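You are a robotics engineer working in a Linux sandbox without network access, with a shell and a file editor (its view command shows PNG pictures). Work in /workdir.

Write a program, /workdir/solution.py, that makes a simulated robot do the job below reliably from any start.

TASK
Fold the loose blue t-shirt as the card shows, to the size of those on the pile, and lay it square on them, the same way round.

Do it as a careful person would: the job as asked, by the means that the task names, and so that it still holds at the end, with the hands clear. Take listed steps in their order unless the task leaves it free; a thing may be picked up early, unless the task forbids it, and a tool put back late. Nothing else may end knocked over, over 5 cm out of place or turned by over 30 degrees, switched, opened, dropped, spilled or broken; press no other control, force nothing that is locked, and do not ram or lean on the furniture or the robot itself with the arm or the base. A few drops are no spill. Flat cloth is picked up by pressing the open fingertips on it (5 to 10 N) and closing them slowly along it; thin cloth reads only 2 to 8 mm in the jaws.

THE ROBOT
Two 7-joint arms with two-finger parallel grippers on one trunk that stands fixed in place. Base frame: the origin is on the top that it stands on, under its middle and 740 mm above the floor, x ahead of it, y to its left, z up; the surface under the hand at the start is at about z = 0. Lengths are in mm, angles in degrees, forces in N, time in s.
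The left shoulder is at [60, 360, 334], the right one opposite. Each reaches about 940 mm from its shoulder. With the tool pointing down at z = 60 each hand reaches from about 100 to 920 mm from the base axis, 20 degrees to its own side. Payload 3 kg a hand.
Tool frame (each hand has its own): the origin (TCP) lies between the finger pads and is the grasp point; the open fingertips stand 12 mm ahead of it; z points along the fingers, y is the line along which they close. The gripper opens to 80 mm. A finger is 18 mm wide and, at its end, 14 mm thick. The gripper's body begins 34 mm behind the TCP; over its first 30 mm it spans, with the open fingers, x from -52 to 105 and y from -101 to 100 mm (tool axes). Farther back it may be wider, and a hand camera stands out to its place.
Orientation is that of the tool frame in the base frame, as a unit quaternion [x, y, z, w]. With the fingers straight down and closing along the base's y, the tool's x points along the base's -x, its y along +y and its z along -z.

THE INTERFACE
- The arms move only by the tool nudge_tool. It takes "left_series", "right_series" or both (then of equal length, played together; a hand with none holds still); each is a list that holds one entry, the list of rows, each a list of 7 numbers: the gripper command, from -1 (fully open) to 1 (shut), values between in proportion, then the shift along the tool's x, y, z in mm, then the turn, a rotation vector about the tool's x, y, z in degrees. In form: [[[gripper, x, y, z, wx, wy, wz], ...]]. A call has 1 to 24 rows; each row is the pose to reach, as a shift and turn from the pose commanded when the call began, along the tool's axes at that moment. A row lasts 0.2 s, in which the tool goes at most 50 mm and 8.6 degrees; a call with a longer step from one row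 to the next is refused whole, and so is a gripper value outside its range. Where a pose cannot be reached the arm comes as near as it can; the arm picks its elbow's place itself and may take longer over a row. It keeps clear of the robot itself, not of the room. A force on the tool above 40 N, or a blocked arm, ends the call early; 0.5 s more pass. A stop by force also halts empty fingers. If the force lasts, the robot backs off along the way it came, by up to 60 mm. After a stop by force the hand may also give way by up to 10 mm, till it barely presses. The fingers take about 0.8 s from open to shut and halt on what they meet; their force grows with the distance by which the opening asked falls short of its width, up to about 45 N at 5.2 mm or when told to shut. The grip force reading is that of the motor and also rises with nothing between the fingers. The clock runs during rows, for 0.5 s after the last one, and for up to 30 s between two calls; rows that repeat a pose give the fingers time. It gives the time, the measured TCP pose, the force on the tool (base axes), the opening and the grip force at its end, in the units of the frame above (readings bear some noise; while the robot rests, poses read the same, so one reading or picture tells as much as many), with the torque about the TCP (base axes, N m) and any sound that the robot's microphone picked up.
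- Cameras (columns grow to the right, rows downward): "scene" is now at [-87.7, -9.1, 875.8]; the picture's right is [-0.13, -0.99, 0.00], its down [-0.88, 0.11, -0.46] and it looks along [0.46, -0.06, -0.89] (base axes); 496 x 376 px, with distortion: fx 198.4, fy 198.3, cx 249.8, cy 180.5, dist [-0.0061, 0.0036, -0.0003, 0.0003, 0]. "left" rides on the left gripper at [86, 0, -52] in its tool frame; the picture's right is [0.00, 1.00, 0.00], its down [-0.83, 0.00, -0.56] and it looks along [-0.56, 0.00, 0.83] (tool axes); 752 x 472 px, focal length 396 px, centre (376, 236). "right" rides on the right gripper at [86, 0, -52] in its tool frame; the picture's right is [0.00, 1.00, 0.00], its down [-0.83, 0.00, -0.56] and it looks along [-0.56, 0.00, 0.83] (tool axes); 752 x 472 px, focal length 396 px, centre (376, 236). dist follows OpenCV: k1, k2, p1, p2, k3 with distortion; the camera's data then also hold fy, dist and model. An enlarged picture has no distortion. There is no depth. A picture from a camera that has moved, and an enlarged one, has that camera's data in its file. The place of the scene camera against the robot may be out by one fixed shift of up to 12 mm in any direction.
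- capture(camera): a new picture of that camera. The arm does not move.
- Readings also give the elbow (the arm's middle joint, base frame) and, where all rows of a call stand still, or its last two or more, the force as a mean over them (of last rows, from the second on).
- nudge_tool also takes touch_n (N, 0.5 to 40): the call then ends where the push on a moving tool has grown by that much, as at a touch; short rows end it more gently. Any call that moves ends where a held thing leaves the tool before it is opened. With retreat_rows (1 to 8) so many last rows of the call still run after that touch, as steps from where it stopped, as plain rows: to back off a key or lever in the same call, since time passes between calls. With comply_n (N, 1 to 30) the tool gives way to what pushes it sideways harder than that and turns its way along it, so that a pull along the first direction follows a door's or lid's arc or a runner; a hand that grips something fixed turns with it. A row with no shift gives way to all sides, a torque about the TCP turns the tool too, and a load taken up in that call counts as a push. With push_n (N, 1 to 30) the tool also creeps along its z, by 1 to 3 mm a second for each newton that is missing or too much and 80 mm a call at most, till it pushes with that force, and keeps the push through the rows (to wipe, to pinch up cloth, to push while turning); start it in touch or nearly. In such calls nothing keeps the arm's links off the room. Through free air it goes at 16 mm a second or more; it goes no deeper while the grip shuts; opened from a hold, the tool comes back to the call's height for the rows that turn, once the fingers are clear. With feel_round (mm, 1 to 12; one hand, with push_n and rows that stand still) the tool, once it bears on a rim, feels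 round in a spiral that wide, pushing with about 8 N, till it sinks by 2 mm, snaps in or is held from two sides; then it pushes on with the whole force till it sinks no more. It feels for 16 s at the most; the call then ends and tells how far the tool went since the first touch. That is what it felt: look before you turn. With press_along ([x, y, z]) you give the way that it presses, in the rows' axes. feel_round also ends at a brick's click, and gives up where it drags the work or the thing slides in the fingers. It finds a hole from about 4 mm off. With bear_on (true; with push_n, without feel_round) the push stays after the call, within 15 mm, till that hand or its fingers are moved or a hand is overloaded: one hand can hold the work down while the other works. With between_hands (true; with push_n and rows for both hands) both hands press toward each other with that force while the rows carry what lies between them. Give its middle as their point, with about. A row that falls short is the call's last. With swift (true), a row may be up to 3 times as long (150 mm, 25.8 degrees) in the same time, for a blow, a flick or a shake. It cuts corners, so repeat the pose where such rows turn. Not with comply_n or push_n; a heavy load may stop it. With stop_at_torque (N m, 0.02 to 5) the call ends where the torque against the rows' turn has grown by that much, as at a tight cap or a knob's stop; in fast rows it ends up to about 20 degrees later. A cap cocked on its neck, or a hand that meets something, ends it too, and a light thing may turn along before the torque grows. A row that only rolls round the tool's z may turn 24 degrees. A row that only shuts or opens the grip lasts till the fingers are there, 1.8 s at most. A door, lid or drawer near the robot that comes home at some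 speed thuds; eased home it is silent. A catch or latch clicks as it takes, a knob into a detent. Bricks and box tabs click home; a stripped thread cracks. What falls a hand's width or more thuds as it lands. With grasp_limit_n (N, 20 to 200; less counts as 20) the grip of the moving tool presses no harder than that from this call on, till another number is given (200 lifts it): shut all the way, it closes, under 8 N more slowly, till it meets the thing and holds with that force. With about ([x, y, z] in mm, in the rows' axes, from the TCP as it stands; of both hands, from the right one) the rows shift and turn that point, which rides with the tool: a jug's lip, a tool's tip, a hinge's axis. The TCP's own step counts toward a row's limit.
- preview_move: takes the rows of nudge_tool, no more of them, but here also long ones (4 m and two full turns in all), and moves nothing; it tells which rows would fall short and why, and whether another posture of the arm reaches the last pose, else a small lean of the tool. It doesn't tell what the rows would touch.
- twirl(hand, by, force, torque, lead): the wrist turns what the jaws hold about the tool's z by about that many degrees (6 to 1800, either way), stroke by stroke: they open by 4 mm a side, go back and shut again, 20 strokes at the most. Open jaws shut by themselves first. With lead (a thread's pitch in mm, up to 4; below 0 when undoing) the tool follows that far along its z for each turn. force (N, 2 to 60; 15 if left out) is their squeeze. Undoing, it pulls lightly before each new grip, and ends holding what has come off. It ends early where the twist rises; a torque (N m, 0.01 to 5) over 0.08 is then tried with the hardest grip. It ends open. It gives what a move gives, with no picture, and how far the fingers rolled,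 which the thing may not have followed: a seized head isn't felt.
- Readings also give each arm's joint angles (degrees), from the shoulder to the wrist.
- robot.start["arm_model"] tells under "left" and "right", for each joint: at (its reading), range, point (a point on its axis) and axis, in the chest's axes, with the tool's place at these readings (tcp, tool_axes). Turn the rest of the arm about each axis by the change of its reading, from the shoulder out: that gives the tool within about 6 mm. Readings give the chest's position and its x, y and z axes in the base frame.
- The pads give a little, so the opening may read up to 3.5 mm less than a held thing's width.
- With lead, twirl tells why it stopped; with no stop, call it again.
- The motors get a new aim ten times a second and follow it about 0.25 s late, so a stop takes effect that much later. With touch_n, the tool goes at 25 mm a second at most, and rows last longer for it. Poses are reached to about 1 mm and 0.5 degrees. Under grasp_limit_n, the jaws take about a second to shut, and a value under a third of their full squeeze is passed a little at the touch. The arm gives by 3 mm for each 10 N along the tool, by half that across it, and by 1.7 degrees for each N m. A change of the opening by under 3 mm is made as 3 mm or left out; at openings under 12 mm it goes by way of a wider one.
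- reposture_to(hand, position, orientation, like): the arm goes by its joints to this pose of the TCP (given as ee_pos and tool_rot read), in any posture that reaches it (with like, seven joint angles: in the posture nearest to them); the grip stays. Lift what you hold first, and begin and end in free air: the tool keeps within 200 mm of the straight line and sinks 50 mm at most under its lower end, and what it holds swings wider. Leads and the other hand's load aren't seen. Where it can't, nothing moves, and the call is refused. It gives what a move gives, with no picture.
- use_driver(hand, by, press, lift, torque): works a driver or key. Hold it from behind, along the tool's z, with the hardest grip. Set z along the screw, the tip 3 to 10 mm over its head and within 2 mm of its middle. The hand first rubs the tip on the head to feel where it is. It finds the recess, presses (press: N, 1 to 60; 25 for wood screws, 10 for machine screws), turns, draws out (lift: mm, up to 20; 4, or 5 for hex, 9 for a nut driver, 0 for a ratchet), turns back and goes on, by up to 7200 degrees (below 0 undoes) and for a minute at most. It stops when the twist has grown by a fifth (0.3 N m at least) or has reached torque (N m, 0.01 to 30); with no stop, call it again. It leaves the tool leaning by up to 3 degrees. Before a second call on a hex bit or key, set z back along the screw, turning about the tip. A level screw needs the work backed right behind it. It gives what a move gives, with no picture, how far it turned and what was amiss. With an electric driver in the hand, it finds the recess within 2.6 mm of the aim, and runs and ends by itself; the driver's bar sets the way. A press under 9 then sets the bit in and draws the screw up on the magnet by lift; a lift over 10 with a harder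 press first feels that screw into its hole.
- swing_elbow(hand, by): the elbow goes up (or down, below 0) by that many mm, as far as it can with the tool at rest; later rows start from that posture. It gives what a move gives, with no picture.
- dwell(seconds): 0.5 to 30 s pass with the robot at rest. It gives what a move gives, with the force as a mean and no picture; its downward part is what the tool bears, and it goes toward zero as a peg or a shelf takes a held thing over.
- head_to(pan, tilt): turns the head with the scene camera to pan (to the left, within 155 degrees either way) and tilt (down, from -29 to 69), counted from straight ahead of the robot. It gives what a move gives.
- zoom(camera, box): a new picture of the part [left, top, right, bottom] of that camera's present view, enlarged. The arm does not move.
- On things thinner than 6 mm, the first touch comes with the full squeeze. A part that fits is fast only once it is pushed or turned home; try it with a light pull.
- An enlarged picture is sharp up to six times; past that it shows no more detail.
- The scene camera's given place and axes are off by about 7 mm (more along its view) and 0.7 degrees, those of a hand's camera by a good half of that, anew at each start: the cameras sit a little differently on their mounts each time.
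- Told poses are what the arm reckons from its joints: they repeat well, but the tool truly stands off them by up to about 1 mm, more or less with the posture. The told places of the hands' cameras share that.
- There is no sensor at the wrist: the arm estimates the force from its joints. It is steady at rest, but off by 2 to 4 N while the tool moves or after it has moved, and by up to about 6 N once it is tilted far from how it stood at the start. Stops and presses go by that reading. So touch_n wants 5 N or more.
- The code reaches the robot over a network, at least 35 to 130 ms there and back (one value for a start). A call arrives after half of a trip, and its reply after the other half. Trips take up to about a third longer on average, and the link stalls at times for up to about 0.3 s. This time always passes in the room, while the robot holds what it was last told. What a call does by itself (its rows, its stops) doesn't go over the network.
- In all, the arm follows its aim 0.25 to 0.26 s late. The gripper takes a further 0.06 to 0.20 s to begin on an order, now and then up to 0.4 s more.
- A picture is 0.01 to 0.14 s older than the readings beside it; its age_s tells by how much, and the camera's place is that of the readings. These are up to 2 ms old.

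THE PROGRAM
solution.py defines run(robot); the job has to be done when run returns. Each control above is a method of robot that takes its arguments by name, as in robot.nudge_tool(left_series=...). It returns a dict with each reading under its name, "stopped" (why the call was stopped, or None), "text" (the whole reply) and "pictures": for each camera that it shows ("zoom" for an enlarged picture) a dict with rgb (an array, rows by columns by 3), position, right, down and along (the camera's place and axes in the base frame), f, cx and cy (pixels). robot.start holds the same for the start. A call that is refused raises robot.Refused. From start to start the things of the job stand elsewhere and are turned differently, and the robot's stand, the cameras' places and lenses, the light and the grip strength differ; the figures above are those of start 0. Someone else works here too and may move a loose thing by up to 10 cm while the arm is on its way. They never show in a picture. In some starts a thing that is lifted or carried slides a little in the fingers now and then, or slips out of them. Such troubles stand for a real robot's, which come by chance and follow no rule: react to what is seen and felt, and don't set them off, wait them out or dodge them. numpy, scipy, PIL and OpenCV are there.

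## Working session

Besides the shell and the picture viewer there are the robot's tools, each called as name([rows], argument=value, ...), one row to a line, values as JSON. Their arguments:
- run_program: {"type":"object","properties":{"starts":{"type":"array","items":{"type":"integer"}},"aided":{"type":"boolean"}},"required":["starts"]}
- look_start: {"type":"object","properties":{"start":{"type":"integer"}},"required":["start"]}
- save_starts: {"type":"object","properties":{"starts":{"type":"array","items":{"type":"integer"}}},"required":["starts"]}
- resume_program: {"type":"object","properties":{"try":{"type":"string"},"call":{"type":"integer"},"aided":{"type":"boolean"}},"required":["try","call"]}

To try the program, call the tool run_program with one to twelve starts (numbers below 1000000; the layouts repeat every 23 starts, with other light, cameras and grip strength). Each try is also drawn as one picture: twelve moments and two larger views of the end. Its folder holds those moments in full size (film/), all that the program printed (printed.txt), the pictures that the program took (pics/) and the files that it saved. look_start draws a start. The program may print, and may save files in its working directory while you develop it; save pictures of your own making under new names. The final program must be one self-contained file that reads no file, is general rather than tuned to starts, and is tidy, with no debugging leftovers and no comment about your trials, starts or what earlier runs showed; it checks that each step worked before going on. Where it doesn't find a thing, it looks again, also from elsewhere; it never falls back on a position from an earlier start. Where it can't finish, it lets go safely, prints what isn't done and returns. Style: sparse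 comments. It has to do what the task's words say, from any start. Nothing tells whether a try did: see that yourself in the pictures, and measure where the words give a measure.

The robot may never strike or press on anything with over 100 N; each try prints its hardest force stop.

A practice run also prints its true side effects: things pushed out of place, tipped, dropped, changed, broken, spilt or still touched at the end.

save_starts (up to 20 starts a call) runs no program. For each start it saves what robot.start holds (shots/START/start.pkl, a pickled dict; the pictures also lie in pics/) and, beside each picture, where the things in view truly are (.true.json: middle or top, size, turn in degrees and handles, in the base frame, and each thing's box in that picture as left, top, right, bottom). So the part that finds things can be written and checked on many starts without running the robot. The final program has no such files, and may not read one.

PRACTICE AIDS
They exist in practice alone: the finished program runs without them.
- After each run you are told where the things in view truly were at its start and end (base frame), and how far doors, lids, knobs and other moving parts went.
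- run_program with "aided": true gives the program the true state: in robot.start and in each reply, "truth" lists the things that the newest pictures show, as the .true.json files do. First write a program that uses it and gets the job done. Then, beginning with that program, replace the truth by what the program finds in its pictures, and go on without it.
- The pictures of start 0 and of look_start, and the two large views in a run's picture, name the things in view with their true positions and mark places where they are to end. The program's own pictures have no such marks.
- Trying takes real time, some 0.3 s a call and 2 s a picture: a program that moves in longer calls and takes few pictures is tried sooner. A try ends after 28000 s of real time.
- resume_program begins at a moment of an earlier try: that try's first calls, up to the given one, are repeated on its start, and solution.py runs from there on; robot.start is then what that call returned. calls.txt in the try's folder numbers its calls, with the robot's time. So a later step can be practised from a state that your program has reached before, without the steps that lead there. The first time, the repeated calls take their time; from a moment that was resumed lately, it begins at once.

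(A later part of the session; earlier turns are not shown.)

View /workdir/tmp/m0.png

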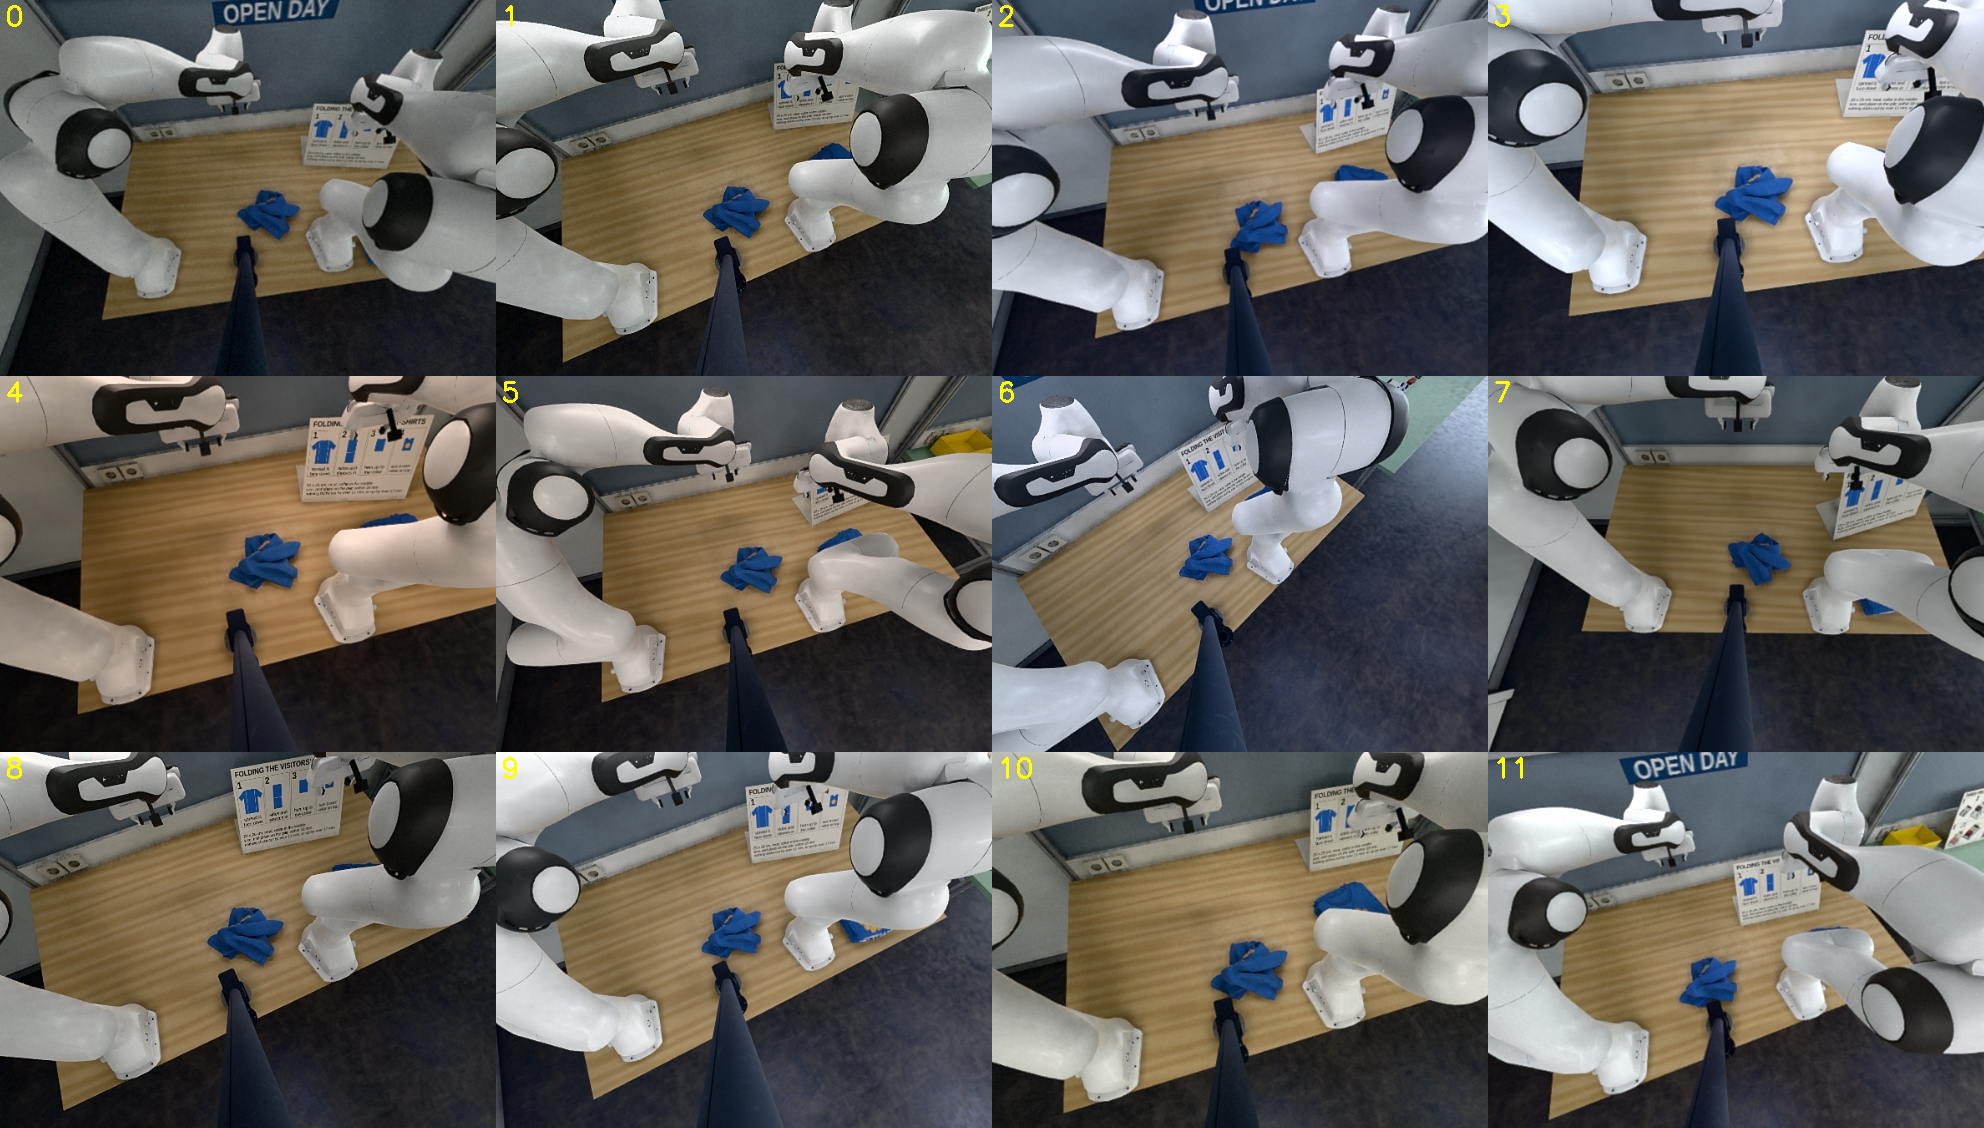

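View /workdir/tmp/m1.png

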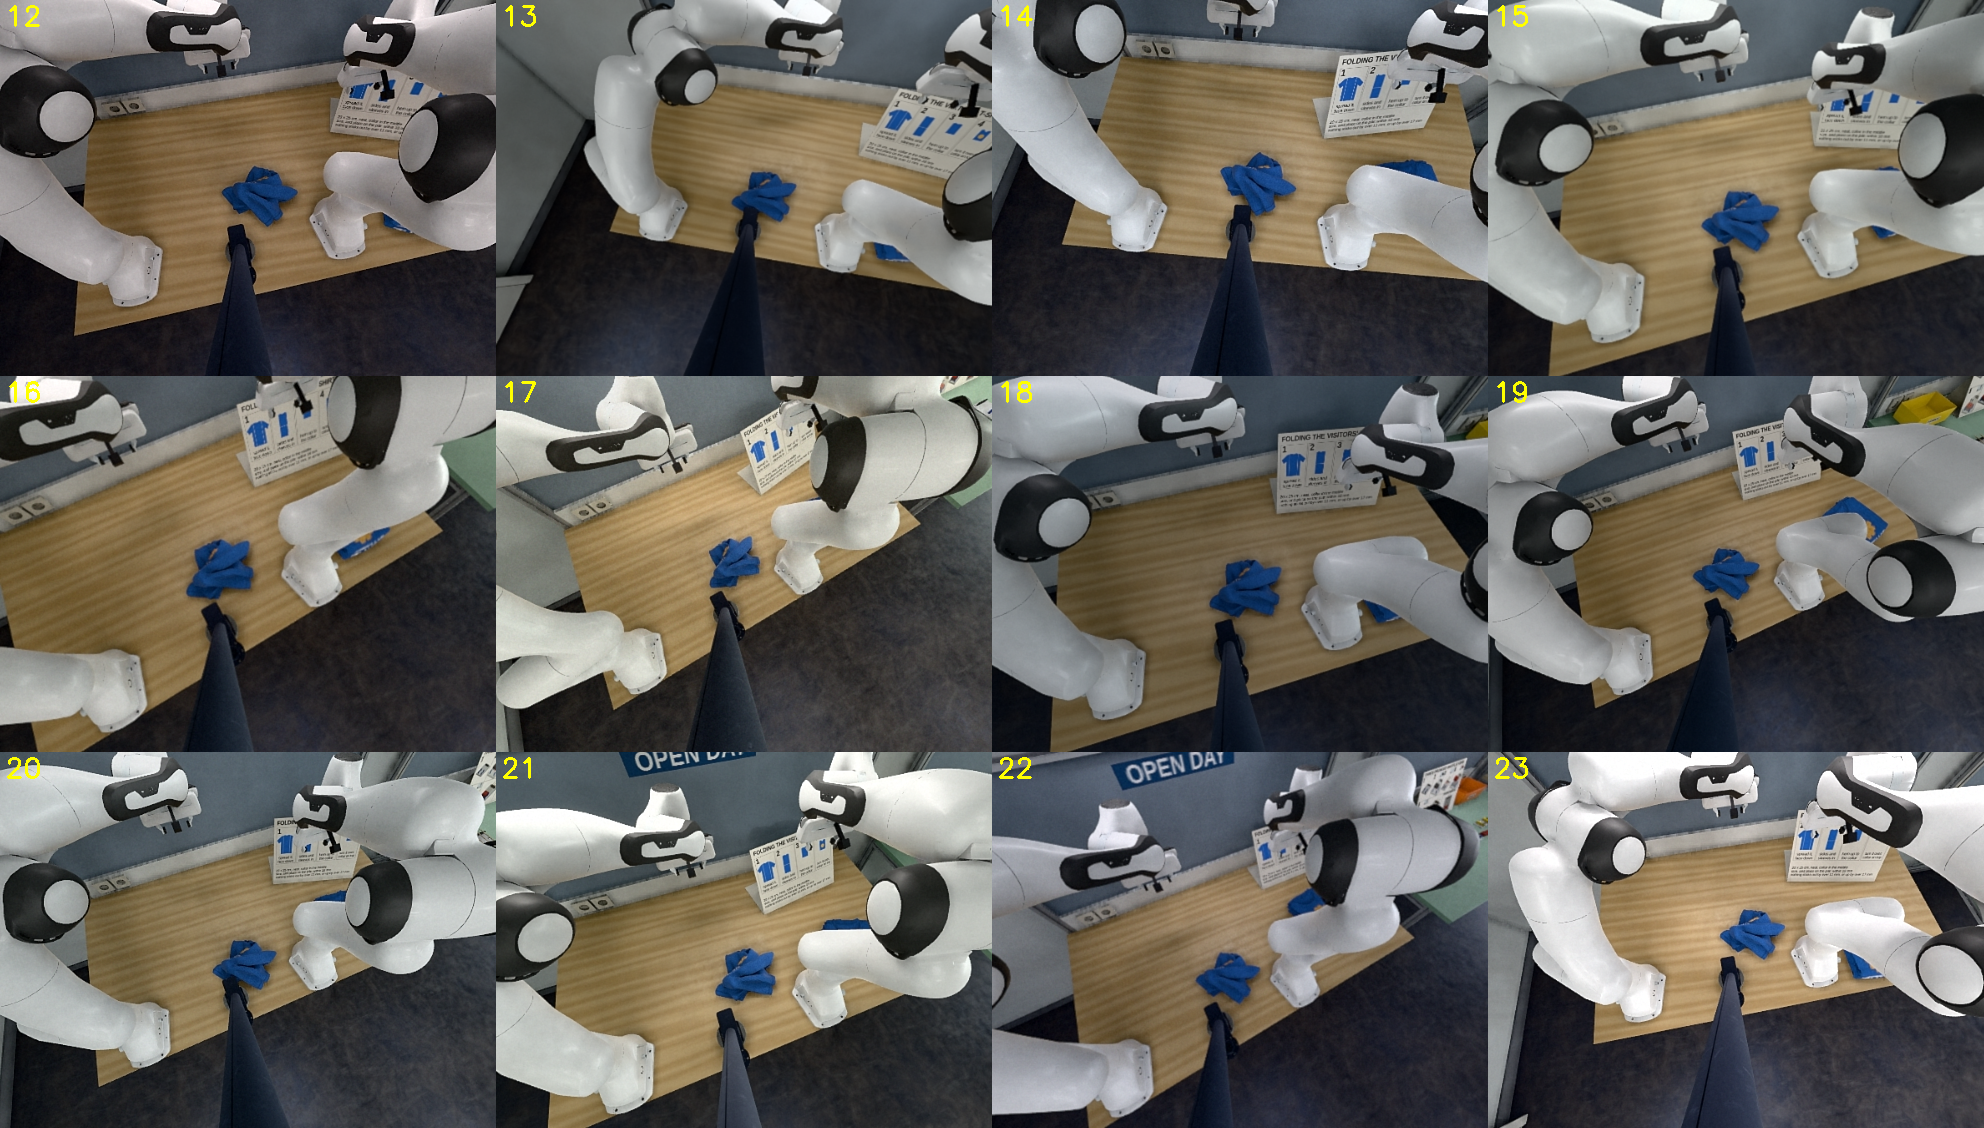

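```bash
cd /workdir; mkdir -p dev; cat > dev/lib0.py <<'E'
import time
import numpy as np
import cv2
from scipy.spatial.transform import Rotation as Rot, Slerp

HANDS = ("left", "right")
DOWN = Rot.from_quat([0, 1, 0, 0])

def ori(yaw=0.0, pitch=0.0, roll=0.0):
    """fingers down; yaw about base z; pitch>0 leans fingers toward +x (before yaw)"""
    return Rot.from_euler("z", yaw, degrees=True) * Rot.from_euler("y", -pitch, degrees=True) * Rot.from_euler("x", roll, degrees=True) * DOWN

class Bot:
    def __init__(s, robot):
        s.r = robot
        s.last = robot.start
        s.grip = {h: (-1.0 if robot.start[h + "_grip_width"] > 70 else (1.0 if robot.start[h + "_grip_width"] < 15 else 1-robot.start[h + "_grip_width"]/40)) for h in HANDS}
    def pos(s, h): return np.array(s.last[h + "_ee_pos"], float)
    def rot(s, h): return Rot.from_quat(s.last[h + "_tool_rot"])
    def keep(s, r):
        if "left_ee_pos" in r: s.last = r
        return r
    def rows(s, poses, **kw):
        """poses: hand -> list of (pos, rot, grip)"""
        n = max(len(v) for v in poses.values())
        r = None
        for a in range(0, n, 24):
            args = {}
            for h, seq in poses.items():
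                p0, r0 = s.pos(h), s.rot(h)
                out = []
                for p, q, g in seq[a:a + 24]:
                    out.append([float(g), *map(float, r0.inv().apply(p - p0)), *map(float, (r0.inv() * q).as_rotvec(degrees=True))])
                    s.grip[h] = g
                args[h + "_series"] = [out]
            r = s.keep(s.r.nudge_tool(**args, **kw))
            if r["stopped"]:
                print("stopped:", r["stopped"]); break
        return r
    def go(s, step=40.0, turn=7.0, hold=0, **goals):
        kw = {k: goals.pop(k) for k in list(goals) if k not in HANDS}
        paths = {}
        for h, way in goals.items():
            if isinstance(way, tuple): way = [way]
            cur = (s.pos(h), s.rot(h), s.grip[h])
            pts = [cur]
            for w in way:
                w = tuple(w) + (None,) * (3 - len(w))
                cur = (cur[0] if w[0] is None else np.array(w[0], float), cur[1] if w[1] is None else w[1], cur[2] if w[2] is None else w[2])
                pts.append(cur)
            paths[h] = pts
        legs = max(len(p) for p in paths.values())
        for p in paths.values():
            p += [p[-1]] * (legs - len(p))
        out = {h: [] for h in paths}
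        for i in range(1, legs):
            n = max(max(np.linalg.norm(p[i][0] - p[i - 1][0]) / step, np.degrees((p[i - 1][1].inv() * p[i][1]).magnitude()) / turn) for p in paths.values())
            n = max(1, int(np.ceil(n)))
            for h, p in paths.items():
                a, b = p[i - 1], p[i]
                rv = (a[1].inv() * b[1]).as_rotvec()
                for k in range(1, n + 1):
                    out[h].append((a[0] + (b[0] - a[0]) * k / n, a[1] * Rot.from_rotvec(rv * k / n), b[2]))
        for h in out: out[h] += [out[h][-1]] * hold
        r = s.rows(out, **kw)
        for h in out:
            e = np.linalg.norm(s.pos(h) - out[h][-1][0]); ea = np.degrees((s.rot(h).inv() * out[h][-1][1]).magnitude())
            if (e > 4 or ea > 2) and not kw: print("  short", h, round(e, 1), round(ea, 1), s.pos(h), s.last[h + "_joint angles"])
        return r
    def show(s, tag=""):
        l = s.last
        print(tag, "t", l["t"], "wall", round(time.time() - T0), *[f"\n   {h} {l[h+'_ee_pos']} F{l[h+'_wrist_force']} w{l[h+'_grip_width']} gf{l[h+'_gripper_force']} q{l[h+'_joint angles']}" for h in HANDS])
    def cap(s, cam): return s.r.capture(camera=cam)["pictures"][cam]
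    def zoom(s, cam, box): return s.r.zoom(camera=cam, box=[int(b) for b in box])["pictures"]["zoom"]
T0 = time.time()
E
cat > dev/e1.py <<'E'
def run(robot):
    b = Bot(robot)
    r = robot.head_to(pan=0, tilt=62)
    print(r["text"], list(r["pictures"]))
    r = b.go(left=([450, 450, 400], ori(0)), right=([300, -600, 400], ori(0)))
    print(r["text"], list(r["pictures"]))
    b.show()
    b.cap("scene")
    z = b.zoom("scene", [220, 160, 320, 260]); print({k: (v if k != "rgb" else v.shape) for k, v in z.items()})
    z = b.zoom("scene", [120, 60, 420, 280]); print({k: (v if k != "rgb" else v.shape) for k, v in z.items()})
    b.show()
    b.go(right=([200, -620, 380], ori(0, -34)))
    b.show()
    b.cap("right")
    b.go(right=([200, -560, 450], ori(0, 10)))
    b.show()
    b.cap("right")
    b.go(left=([280, -100, 330], ori(-30, -30)))
    b.show()
    b.cap("left")
E
cat dev/lib0.py dev/e1.py > solution.py
```

```text
(no output)
```

run_program(starts=[1], aided=true)

```text
start 1: the program ran to its end; ended at 13 s after 11 calls; force stops 0; side effects: none; picture: runs/003_start1/film.png
truly, at the start (base frame, mm): blue t-shirt middle [180.0, -105.0, 26.0], its own corners (two of the hem, then the upper outer ends) [[121.0, -112.0, 6.0], [159.0, -74.0, 2.0], [181.0, -140.0, 1.0], [219.0, 36.0, 7.0]], the middle of its top edge [229.0, -79.0, 2.0], 20% lying open; folding card middle [557.0, -654.0, 133.0], turned -104.0 degrees; folded blue t-shirt middle [181.0, -579.0, 52.0], turned -71.0 degrees
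truly, at the end (base frame, mm): blue t-shirt middle [180.0, -105.0, 26.0], its own corners (two of the hem, then the upper outer ends) [[121.0, -112.0, 6.0], [159.0, -74.0, 2.0], [181.0, -140.0, 1.0], [219.0, 36.0, 7.0]], the middle of its top edge [229.0, -79.0, 2.0], 20% lying open; folded blue t-shirt middle [181.0, -579.0, 52.0], turned -71.0 degrees; folded blue t-shirt middle [192.0, -576.0, 31.0], turned -70.0 degrees; folded blue t-shirt middle [185.0, -570.0, 10.0], turned -73.0 degrees
t_wrist_force: [-1.2, -3.1, 0.6]
left_ft_torque: [0.25, -0.11, 0.14]
left_grip_width: 80.2
left_gripper_force: 0.1
left_joint angles: [11.2, -30.9, -20.6, 137.0, -10.8, 72.3, -3.2]
left_elbow: [-28.1, 407.0, 645.1]
right_ee_pos: [299.7, -600.2, 400.3]
right_tool_rot: [0.0, 1.0, 0.0, 0.001]
right_wrist_force: [2.4, -0.4, -1.4]
right_ft_torque: [0.01, 0.25, -0.03]
right_grip_width: 80.2
right_gripper_force: 0.0
right_joint angles: [-28.8, -41.4, -13.0, 145.3, -8.8, 75.5, -36.5]
right_elbow: [-79.0, -305.0, 623.9]
left joints allow a turn about the tool's z of: [250.0, -190.0]
right joints allow a turn about the tool's z of: [220.0, -220.0]
chest position: [0.1, 0.0, 334.0]
chest axes: [[1.0, 0.0001, 0.0], [-0.0001, 1.0, 0.0], [0.0, 0.0, 1.0]]
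head pan, tilt: [-0.1, 62.0] []
 t 4.7 wall 2 
   left [449.2, 450.6, 400.4] F[-1.2, -3.1, 0.6] w80.2 gf0.1 q[11.2, -30.9, -20.6, 137.0, -10.8, 72.3, -3.2] 
   right [299.7, -600.2, 400.3] F[2.4, -0.4, -1.4] w80.2 gf0.0 q[-28.8, -41.4, -13.0, 145.3, -8.8, 75.5, -36.5]
{'position': array([-8.630e+01, -2.000e-01,  8.764e+02]), 'right': array([-0.0025, -1.    ,  0.    ]), 'down': array([-0.8833,  0.0022, -0.4688]), 'along': array([ 0.4688, -0.0012, -0.8833]), 'f': 786.1, 'cx': 172.2, 'cy': 76.7, 'age_s': 0.12, 'rgb': (375, 496, 3)}
{'position': array([-8.630e+01, -2.000e-01,  8.764e+02]), 'right': array([-0.0025, -1.    ,  0.    ]), 'down': array([-0.8833,  0.0022, -0.4688]), 'along': array([ 0.4688, -0.0012, -0.8833]), 'f': 345.9, 'cx': 214.7, 'cy': 204.7, 'age_s': 0.11, 'rgb': (375, 496, 3)}
 t 4.7 wall 4 
   left [449.2, 450.6, 400.4] F[-1.2, -3.1, 0.6] w80.2 gf0.1 q[11.2, -30.9, -20.6, 137.0, -10.8, 72.3, -3.2] 
   right [299.7, -600.2, 400.3] F[2.4, -0.4, -1.4] w80.2 gf0.0 q[-28.8, -41.4, -13.0, 145.3, -8.8, 75.5, -36.5]
 t 6.6 wall 5 
   left [449.6, 450.2, 400.3] F[-1.1, -3.1, 0.5] w80.2 gf0.0 q[11.2, -30.8, -20.5, 137.0, -10.9, 72.3, -3.1] 
   right [200.0, -620.0, 380.9] F[1.0, -0.5, -1.8] w80.2 gf0.1 q[-34.3, -33.5, -9.0, 142.8, -26.4, 97.3, -37.5]
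 t 8.7 wall 6 
   left [449.6, 450.1, 400.3] F[-1.2, -2.7, 0.4] w80.2 gf0.0 q[11.2, -30.8, -20.5, 137.0, -10.8, 72.3, -3.1] 
   right [200.7, -559.8, 449.6] F[1.1, -1.1, -1.7] w80.2 gf0.0 q[-33.5, -66.5, -16.3, 151.0, -8.6, 87.1, -41.4]
 t 12.4 wall 8 
   left [277.2, -100.2, 329.9] F[-1.6, -0.3, 0.7] w80.2 gf0.0 q[41.5, 10.4, 18.8, 104.5, 11.4, 92.2, 28.4] 
   right [200.6, -559.7, 449.8] F[1.6, -0.7, -1.4] w80.2 gf0.1 q[-33.5, -66.6, -16.2, 151.0, -8.6, 87.2, -41.4]
```

```bash
cd /workdir; ls -R runs/003_start1; cat runs/003_start1/calls.txt | cut -c1-200
```

```text
runs/003_start1:
calls.txt
film
film.png
pics
printed.txt
solution.py

runs/003_start1/film:
00_0s.png
01_0s.png
02_5s.png
03_5s.png
04_5s.png
05_5s.png
06_12s.png
07_12s.png
08_12s.png
09_12s.png
10_13s.png
11_13s.png

runs/003_start1/pics:
000_left.json
000_left.png
000_right.json
000_right.png
000_scene.json
000_scene.png
003_scene.json
003_scene.png
004_zoom.json
004_zoom.png
005_zoom.json
005_zoom.png
007_right.json
007_right.png
009_right.json
009_right.png
012_left.json
012_left.png
1 1.3 s head_to
2 4.7 s nudge_tool
3 4.8 s capture
4 4.9 s zoom
5 5.0 s zoom
6 6.6 s nudge_tool
7 6.7 s capture
8 8.7 s nudge_tool
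9 8.8 s capture
10 12.4 s nudge_tool
11 12.5 s capture
```

View /workdir/runs/003_start1/film.png

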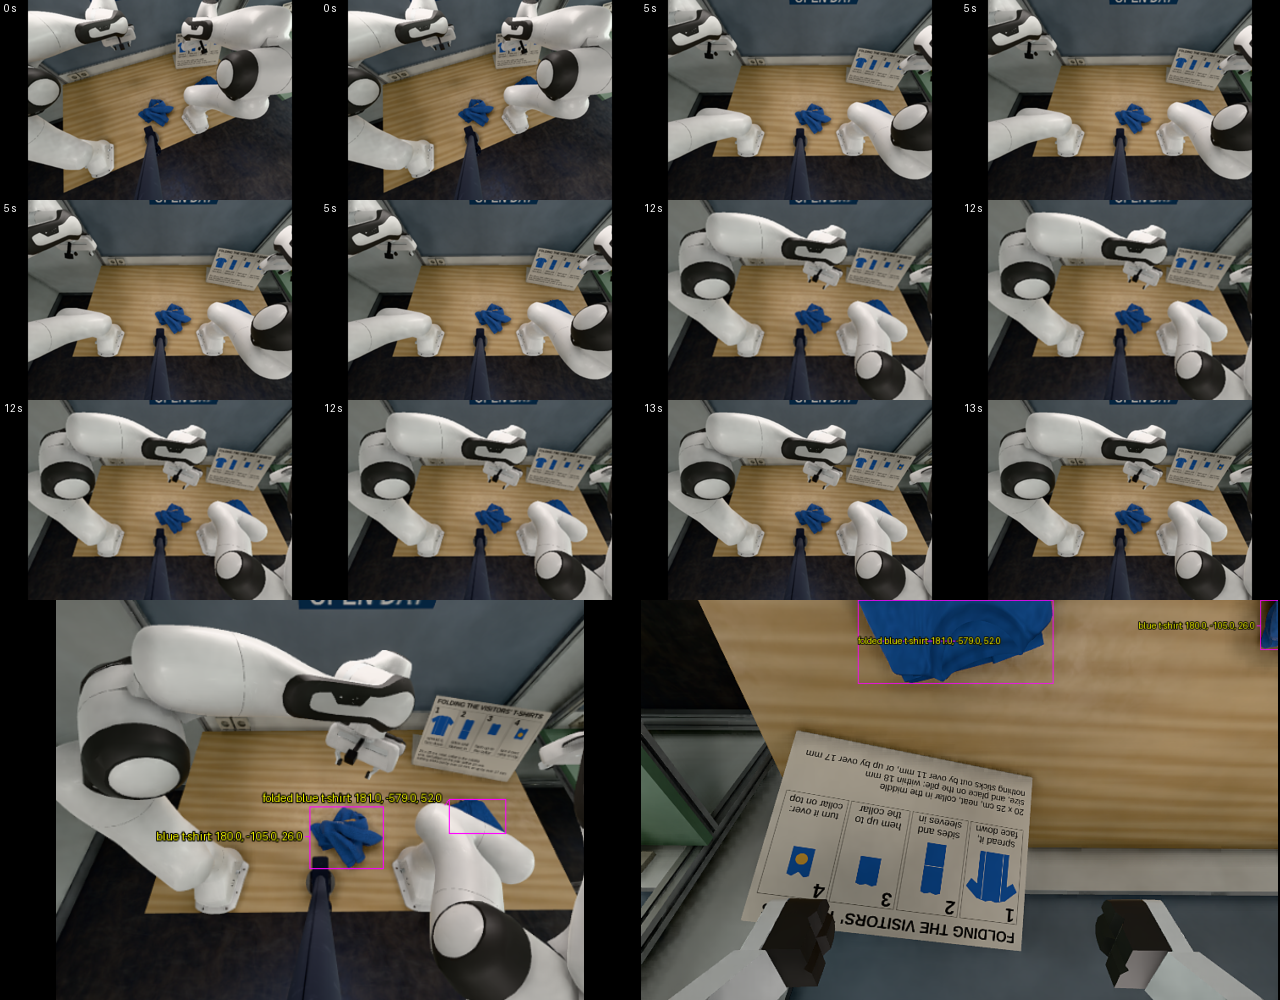

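View /workdir/runs/003_start1/pics/007_right.png

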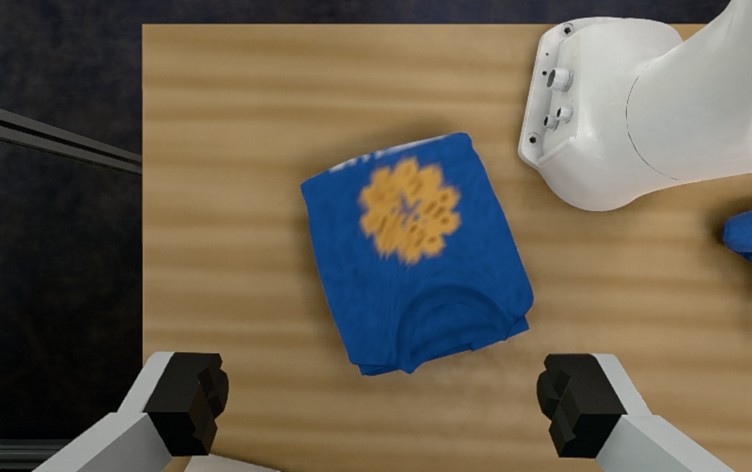

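View /workdir/runs/003_start1/pics/012_left.png

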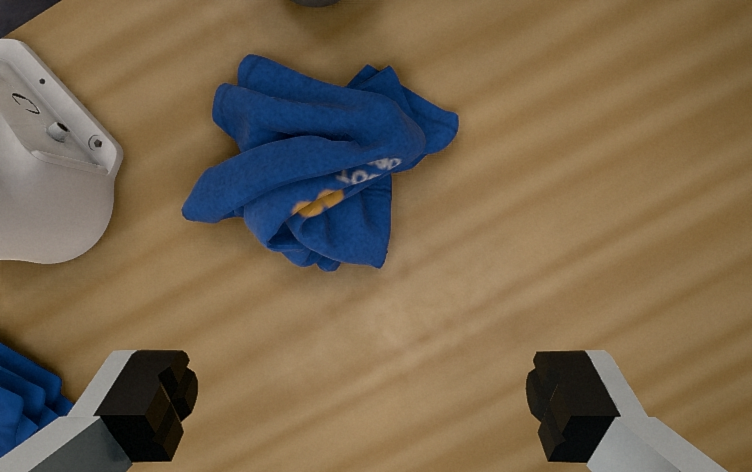

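View /workdir/runs/003_start1/pics/004_zoom.png

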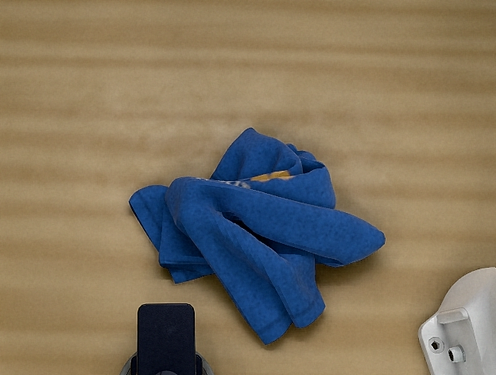

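View /workdir/runs/003_start1/pics/005_zoom.png

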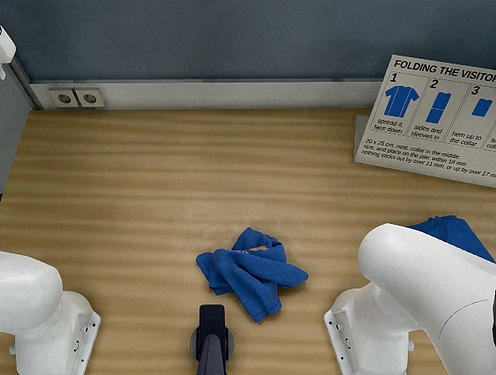

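```bash
cd /workdir; cat > dev/e2.py <<'E'
def tr(r):
    for t in (r.get("truth") or []):
        if t["name"] == "blue t-shirt": print("   truth", {k: v for k, v in t.items() if k not in ("name", "box")})
def run(robot):
    b = Bot(robot)
    robot.head_to(pan=0, tilt=55)
    b.go(left=([400, 100, 350], ori(0)), right=([300, -450, 400], ori(0)))
    b.go(left=[([230, -60, 150], ori(-45)), ([190, -100, 100], ori(-45))])
    b.show()
    b.go(left=([190, -100, 5], ori(-45)), step=8, touch_n=6)
    b.show("touch")
    p = b.pos("left")
    b.rows({"left": [(p, b.rot("left"), g) for g in np.linspace(-0.8, 1, 10)] + [(p, b.rot("left"), 1)] * 2})
    b.show("shut")
    b.go(left=([250, -50, 300], ori(-45)))
    b.show("up")
    tr(robot.capture(camera="scene"))
    b.go(left=([400, 50, 600], ori(-45)))
    b.show("up")
    tr(robot.capture(camera="scene"))
    b.go(right=([250, -400, 400], ori(80, 40)))
    b.show("up")
    tr(robot.capture(camera="right"))
E
cat dev/lib0.py dev/e2.py > solution.py
```

```text
(no output)
```

run_program(starts=[1], aided=true)

```text
start 1: the program ran to its end; ended at 23 s after 11 calls; force stops 0; side effects: crew shirt is still touched; picture: runs/004_start1/film.png
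truly, at the start (base frame, mm): blue t-shirt middle [180.0, -105.0, 26.0], its own corners (two of the hem, then the upper outer ends) [[121.0, -112.0, 6.0], [159.0, -74.0, 2.0], [181.0, -140.0, 1.0], [219.0, 36.0, 7.0]], the middle of its top edge [229.0, -79.0, 2.0], 20% lying open; folding card middle [557.0, -654.0, 133.0], turned -104.0 degrees; folded blue t-shirt middle [181.0, -579.0, 52.0], turned -71.0 degrees
truly, at the end (base frame, mm): blue t-shirt middle [397.0, 45.0, 544.0], its own corners (two of the hem, then the upper outer ends) [[377.0, 54.0, 480.0], [417.0, 75.0, 444.0], [451.0, -36.0, 409.0], [401.0, 131.0, 482.0]], the middle of its top edge [421.0, 59.0, 533.0], 13% lying open; folded blue t-shirt middle [181.0, -579.0, 52.0], turned -71.0 degrees; folded blue t-shirt middle [192.0, -576.0, 31.0], turned -70.0 degrees; folded blue t-shirt middle [185.0, -570.0, 10.0], turned -73.0 degrees
 -2.6, -0.7] w80.2 gf0.1 q[53.4, 14.6, 19.4, 141.4, -10.5, 25.4, 36.7] 
   right [299.7, -450.1, 399.8] F[1.5, -1.6, -1.6] w80.2 gf0.1 q[-19.9, -57.8, -0.4, 154.9, -0.4, 82.8, -20.1]
stopped: stopped in row 10 (left hand): the force on the tool changed by as much as was asked; the commanded pose now lies on the row's line, as far along as the tool got
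touch t 9.7 wall 19 
   left [190.2, -100.9, 32.5] F[-0.2, 0.1, 3.3] w80.2 gf0.0 q[57.8, 25.7, 13.2, 139.0, -18.2, 16.6, 42.2] 
   right [299.7, -450.0, 399.8] F[1.7, -1.6, -1.8] w80.2 gf0.0 q[-19.9, -57.8, -0.4, 154.9, -0.4, 82.8, -20.1]
shut t 14.7 wall 55 
   left [190.1, -100.6, 32.7] F[-1.7, 0.4, 3.2] w16.3 gf20.5 q[58.1, 25.6, 13.0, 138.8, -18.3, 17.2, 42.4] 
   right [299.7, -450.0, 399.8] F[1.7, -1.6, -1.7] w80.2 gf0.0 q[-19.9, -57.8, -0.4, 154.9, -0.4, 82.8, -20.1]
up t 16.8 wall 77 
   left [248.5, -49.1, 298.5] F[0.3, -2.0, -1.9] w16.0 gf19.2 q[45.5, -15.2, 19.2, 139.6, 6.0, 55.0, 15.7] 
   right [299.7, -449.8, 399.8] F[1.1, -1.6, -1.7] w80.2 gf0.1 q[-19.9, -57.8, -0.4, 154.9, -0.4, 82.8, -20.1]
   truth {'centre': [248.0, -54.0, 243.0], 'corners': [[208.0, -144.0, 235.0], [340.0, -120.0, 148.0], [254.0, 33.0, 182.0], [163.0, 5.0, 259.0]], 'top_z': 328.0, 'own_corners': [[228.0, -44.0, 179.0], [268.0, -24.0, 143.0], [302.0, -140.0, 110.0], [254.0, 33.0, 182.0]], 'lies_open': 0.13, 'neck': [272.0, -41.0, 231.0]}
up t 19.3 wall 97 
   left [398.3, 50.6, 600.9] F[-0.2, -1.2, -2.4] w16.0 gf18.9 q[38.0, -13.6, 3.7, 93.7, 0.8, 99.9, -3.4] 
   right [299.7, -450.0, 399.8] F[1.3, -1.7, -1.6] w80.2 gf0.0 q[-19.9, -57.8, -0.4, 154.9, -0.4, 82.8, -20.1]
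   truth {'centre': [396.0, 45.0, 544.0], 'corners': [[357.0, -44.0, 536.0], [486.0, -21.0, 448.0], [402.0, 131.0, 482.0], [312.0, 103.0, 560.0]], 'top_z': 630.0, 'own_corners': [[376.0, 52.0, 480.0], [414.0, 72.0, 442.0], [445.0, -35.0, 409.0], [402.0, 131.0, 482.0]], 'lies_open': 0.13, 'neck': [420.0, 59.0, 533.0]}
up t 22.6 wall 119 
   left [398.1, 50.1, 600.5] F[-0.4, -0.9, -2.1] w16.0 gf19.0 q[38.0, -13.6, 3.7, 93.8, 0.8, 99.7, -3.4] 
   right [249.9, -399.6, 399.6] F[1.8, -1.2, 0.5] w80.2 gf0.1 q[6.4, -79.9, -37.4, 161.5, 3.0, 90.3, -83.3]
   truth {'centre': [397.0, 45.0, 544.0], 'corners': [[358.0, -44.0, 534.0], [483.0, -26.0, 441.0], [488.0, 64.0, 531.0], [316.0, 108.0, 571.0]], 'top_z': 630.0, 'own_corners': [[377.0, 55.0, 480.0], [417.0, 76.0, 444.0], [450.0, -36.0, 409.0], [401.0, 131.0, 482.0]], 'lies_open': 0.13, 'neck': [421.0, 59.0, 533.0]}
```

```bash
cd /workdir; d=$(ls -d runs/* | tail -1); echo $d; cat $d/printed.txt; ls $d/pics
```

```text
runs/004_start1
 t 5.9 wall 3 
   left [188.8, -100.2, 100.3] F[1.0, -2.6, -0.7] w80.2 gf0.1 q[53.4, 14.6, 19.4, 141.4, -10.5, 25.4, 36.7] 
   right [299.7, -450.1, 399.8] F[1.5, -1.6, -1.6] w80.2 gf0.1 q[-19.9, -57.8, -0.4, 154.9, -0.4, 82.8, -20.1]
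stopped: stopped in row 10 (left hand): the force on the tool changed by as much as was asked; the commanded pose now lies on the row's line, as far along as the tool got
touch t 9.7 wall 19 
   left [190.2, -100.9, 32.5] F[-0.2, 0.1, 3.3] w80.2 gf0.0 q[57.8, 25.7, 13.2, 139.0, -18.2, 16.6, 42.2] 
   right [299.7, -450.0, 399.8] F[1.7, -1.6, -1.8] w80.2 gf0.0 q[-19.9, -57.8, -0.4, 154.9, -0.4, 82.8, -20.1]
shut t 14.7 wall 55 
   left [190.1, -100.6, 32.7] F[-1.7, 0.4, 3.2] w16.3 gf20.5 q[58.1, 25.6, 13.0, 138.8, -18.3, 17.2, 42.4] 
   right [299.7, -450.0, 399.8] F[1.7, -1.6, -1.7] w80.2 gf0.0 q[-19.9, -57.8, -0.4, 154.9, -0.4, 82.8, -20.1]
up t 16.8 wall 77 
   left [248.5, -49.1, 298.5] F[0.3, -2.0, -1.9] w16.0 gf19.2 q[45.5, -15.2, 19.2, 139.6, 6.0, 55.0, 15.7] 
   right [299.7, -449.8, 399.8] F[1.1, -1.6, -1.7] w80.2 gf0.1 q[-19.9, -57.8, -0.4, 154.9, -0.4, 82.8, -20.1]
   truth {'centre': [248.0, -54.0, 243.0], 'corners': [[208.0, -144.0, 235.0], [340.0, -120.0, 148.0], [254.0, 33.0, 182.0], [163.0, 5.0, 259.0]], 'top_z': 328.0, 'own_corners': [[228.0, -44.0, 179.0], [268.0, -24.0, 143.0], [302.0, -140.0, 110.0], [254.0, 33.0, 182.0]], 'lies_open': 0.13, 'neck': [272.0, -41.0, 231.0]}
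up t 19.3 wall 97 
   left [398.3, 50.6, 600.9] F[-0.2, -1.2, -2.4] w16.0 gf18.9 q[38.0, -13.6, 3.7, 93.7, 0.8, 99.9, -3.4] 
   right [299.7, -450.0, 399.8] F[1.3, -1.7, -1.6] w80.2 gf0.0 q[-19.9, -57.8, -0.4, 154.9, -0.4, 82.8, -20.1]
   truth {'centre': [396.0, 45.0, 544.0], 'corners': [[357.0, -44.0, 536.0], [486.0, -21.0, 448.0], [402.0, 131.0, 482.0], [312.0, 103.0, 560.0]], 'top_z': 630.0, 'own_corners': [[376.0, 52.0, 480.0], [414.0, 72.0, 442.0], [445.0, -35.0, 409.0], [402.0, 131.0, 482.0]], 'lies_open': 0.13, 'neck': [420.0, 59.0, 533.0]}
up t 22.6 wall 119 
   left [398.1, 50.1, 600.5] F[-0.4, -0.9, -2.1] w16.0 gf19.0 q[38.0, -13.6, 3.7, 93.8, 0.8, 99.7, -3.4] 
   right [249.9, -399.6, 399.6] F[1.8, -1.2, 0.5] w80.2 gf0.1 q[6.4, -79.9, -37.4, 161.5, 3.0, 90.3, -83.3]
   truth {'centre': [397.0, 45.0, 544.0], 'corners': [[358.0, -44.0, 534.0], [483.0, -26.0, 441.0], [488.0, 64.0, 531.0], [316.0, 108.0, 571.0]], 'top_z': 630.0, 'own_corners': [[377.0, 55.0, 480.0], [417.0, 76.0, 444.0], [450.0, -36.0, 409.0], [401.0, 131.0, 482.0]], 'lies_open': 0.13, 'neck': [421.0, 59.0, 533.0]}
000_left.json
000_left.png
000_right.json
000_right.png
000_scene.json
000_scene.png
009_scene.json
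009_scene.png
011_scene.json
011_scene.png
013_right.json
013_right.png
```

```bash
cd /workdir; which gcc g++ cc clang tcc rustc go node; python3 -c "
import importlib.metadata as m
print([(d.name,d.version) for d in m.distributions()])"; lscpu | egrep 'Model name|Flags' | cut -c1-600; cat > dev/mont.py <<'E'
import sys, cv2, numpy as np, os
# usage: mont.py out cols width files...
out, cols, w = sys.argv[1], int(sys.argv[2]), int(sys.argv[3])
ims=[]
for f in sys.argv[4:]:
    im=cv2.imread(f)
    im=cv2.resize(im,(w,int(im.shape[0]*w/im.shape[1])),interpolation=cv2.INTER_AREA if im.shape[1]>w else cv2.INTER_CUBIC)
    cv2.putText(im,os.path.basename(f)[:-4],(3,14),0,0.45,(0,255,255),1)
    ims.append(im)
rows=[]
for i in range(0,len(ims),cols):
    r=ims[i:i+cols]; h=max(a.shape[0] for a in r)
    r=[np.pad(a,((0,h-a.shape[0]),(0,0),(0,0))) for a in r]+[np.zeros((h,w,3),np.uint8)]*(cols-len(r))
    rows.append(np.hstack(r))
cv2.imwrite(out,np.vstack(rows))
E
d=runs/004_start1/pics; python3 dev/mont.py tmp/a.png 3 500 $d/009_scene.png $d/011_scene.png $d/013_right.png
```

```text
[('opencv-python-headless', '4.12.0.88'), ('PyOpenGL', '3.1.10'), ('scipy', '1.16.1'), ('pillow', '12.3.0'), ('fsspec', '2024.12.0'), ('numpy', '2.3.5'), ('absl-py', '2.2.2'), ('glfw', '2.10.0'), ('mujoco', '3.10.0'), ('etils', '1.12.0'), ('typing_extensions', '4.15.0'), ('importlib_resources', '6.4.4'), ('zipp', '3.21.0')]which: no gcc in (/usr/local/sbin:/usr/local/bin:/usr/sbin:/usr/bin:/sbin:/bin)
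which: no g++ in (/usr/local/sbin:/usr/local/bin:/usr/sbin:/usr/bin:/sbin:/bin)
which: no cc in (/usr/local/sbin:/usr/local/bin:/usr/sbin:/usr/bin:/sbin:/bin)
which: no clang in (/usr/local/sbin:/usr/local/bin:/usr/sbin:/usr/bin:/sbin:/bin)
which: no tcc in (/usr/local/sbin:/usr/local/bin:/usr/sbin:/usr/bin:/sbin:/bin)
which: no rustc in (/usr/local/sbin:/usr/local/bin:/usr/sbin:/usr/bin:/sbin:/bin)
which: no go in (/usr/local/sbin:/usr/local/bin:/usr/sbin:/usr/bin:/sbin:/bin)
which: no node in (/usr/local/sbin:/usr/local/bin:/usr/sbin:/usr/bin:/sbin:/bin)
bash: lscpu: command not found
```

View /workdir/tmp/a.png

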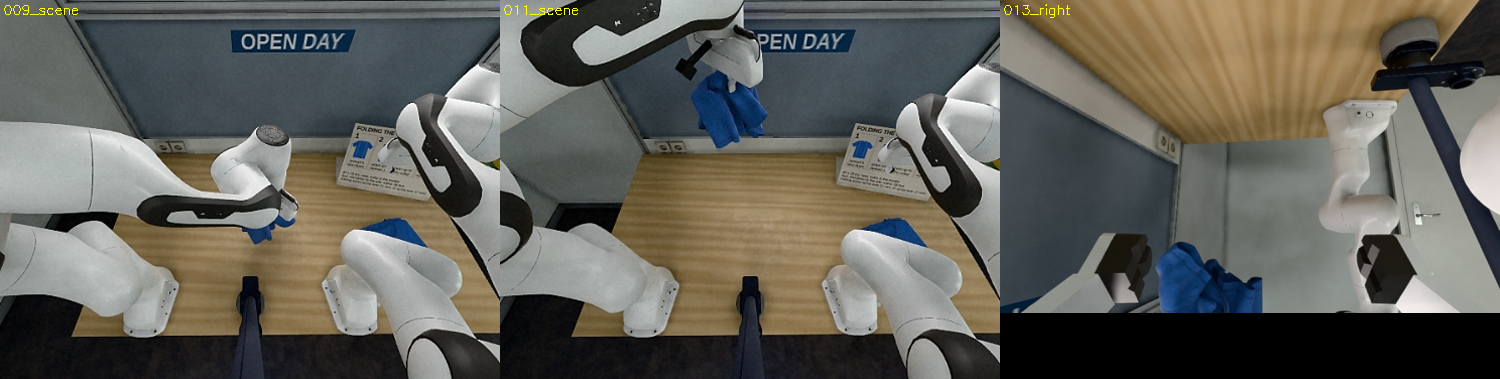

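```bash
cd /workdir; cat >> dev/lib0.py <<'E'
def shirt_truth(r):
    for t in (r.get("truth") or []):
        if t["name"] == "blue t-shirt": return t
def tr(r):
    t = shirt_truth(r)
    if t: print("   truth", t["own_corners"], "neck", t["neck"], "open", t["lies_open"], "top", t["top_z"])
    return t
def which(robot):
    xs = [549.7,572.2,484.4,509.5,484.8,549.0,551.6,556.5,534.3,576.9,522.3,636.5,558.0,601.2,601.6,549.6,524.6,514.8,551.5,569.3,607.2,554.9,516.5]
    return int(np.argmin(np.abs(np.array(xs) - robot.start["left_ee_pos"][0])))
def ang(v): return float(np.degrees(np.arctan2(v[1], v[0])))
def wrap(a, m=180): return (a + m / 2) % m - m / 2
E
cat > dev/e3.py <<'E'
def run(robot):
    b = Bot(robot)
    k = which(robot)
    t = shirt_truth(robot.start)
    c = np.array(t["centre"]); s2 = np.array(t["own_corners"][3])
    tip = {1: s2, 4: s2, 5: np.array(t["corners"][0]), 7: np.array(t["corners"][3])}[k]
    u = (c - tip)[:2]; u /= np.linalg.norm(u)
    robot.head_to(pan=0, tilt=50)
    yaw = wrap(ang(u) - 90 + (90 if k == 4 else 0) + 45) - 45
    p = np.r_[tip[:2] + u * 25, 0]
    q = ori(yaw)
    g = -0.25
    b.go(left=[([380, 50, 300], q, g), (p + [0, 0, 120], q), (p + [0, 0, 45], q)], right=([300, -500, 420], ori(0)), step=48, turn=8.4)
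    b.show()
    b.go(left=(p + [0, 0, 5], q), step=5, touch_n=6)
    b.show("touch")
    p = b.pos("left") - [0, 0, 1.5]
    b.rows({"left": [(p, q, g) for g in (0.3, 1)]})
    b.show("shut")
    b.go(left=[(p + [20, 0, 150], q), ([380, 80, 400], ori(-45)), ([380, 80, 760], ori(-45))], right=([250, -430, 400], ori(80, 55)), step=48, turn=8.4)
    b.show("up")
    tr(robot.capture(camera="scene"))
    tr(robot.capture(camera="right"))
E
cat dev/lib0.py dev/e3.py > solution.py
```

```text
(no output)
```

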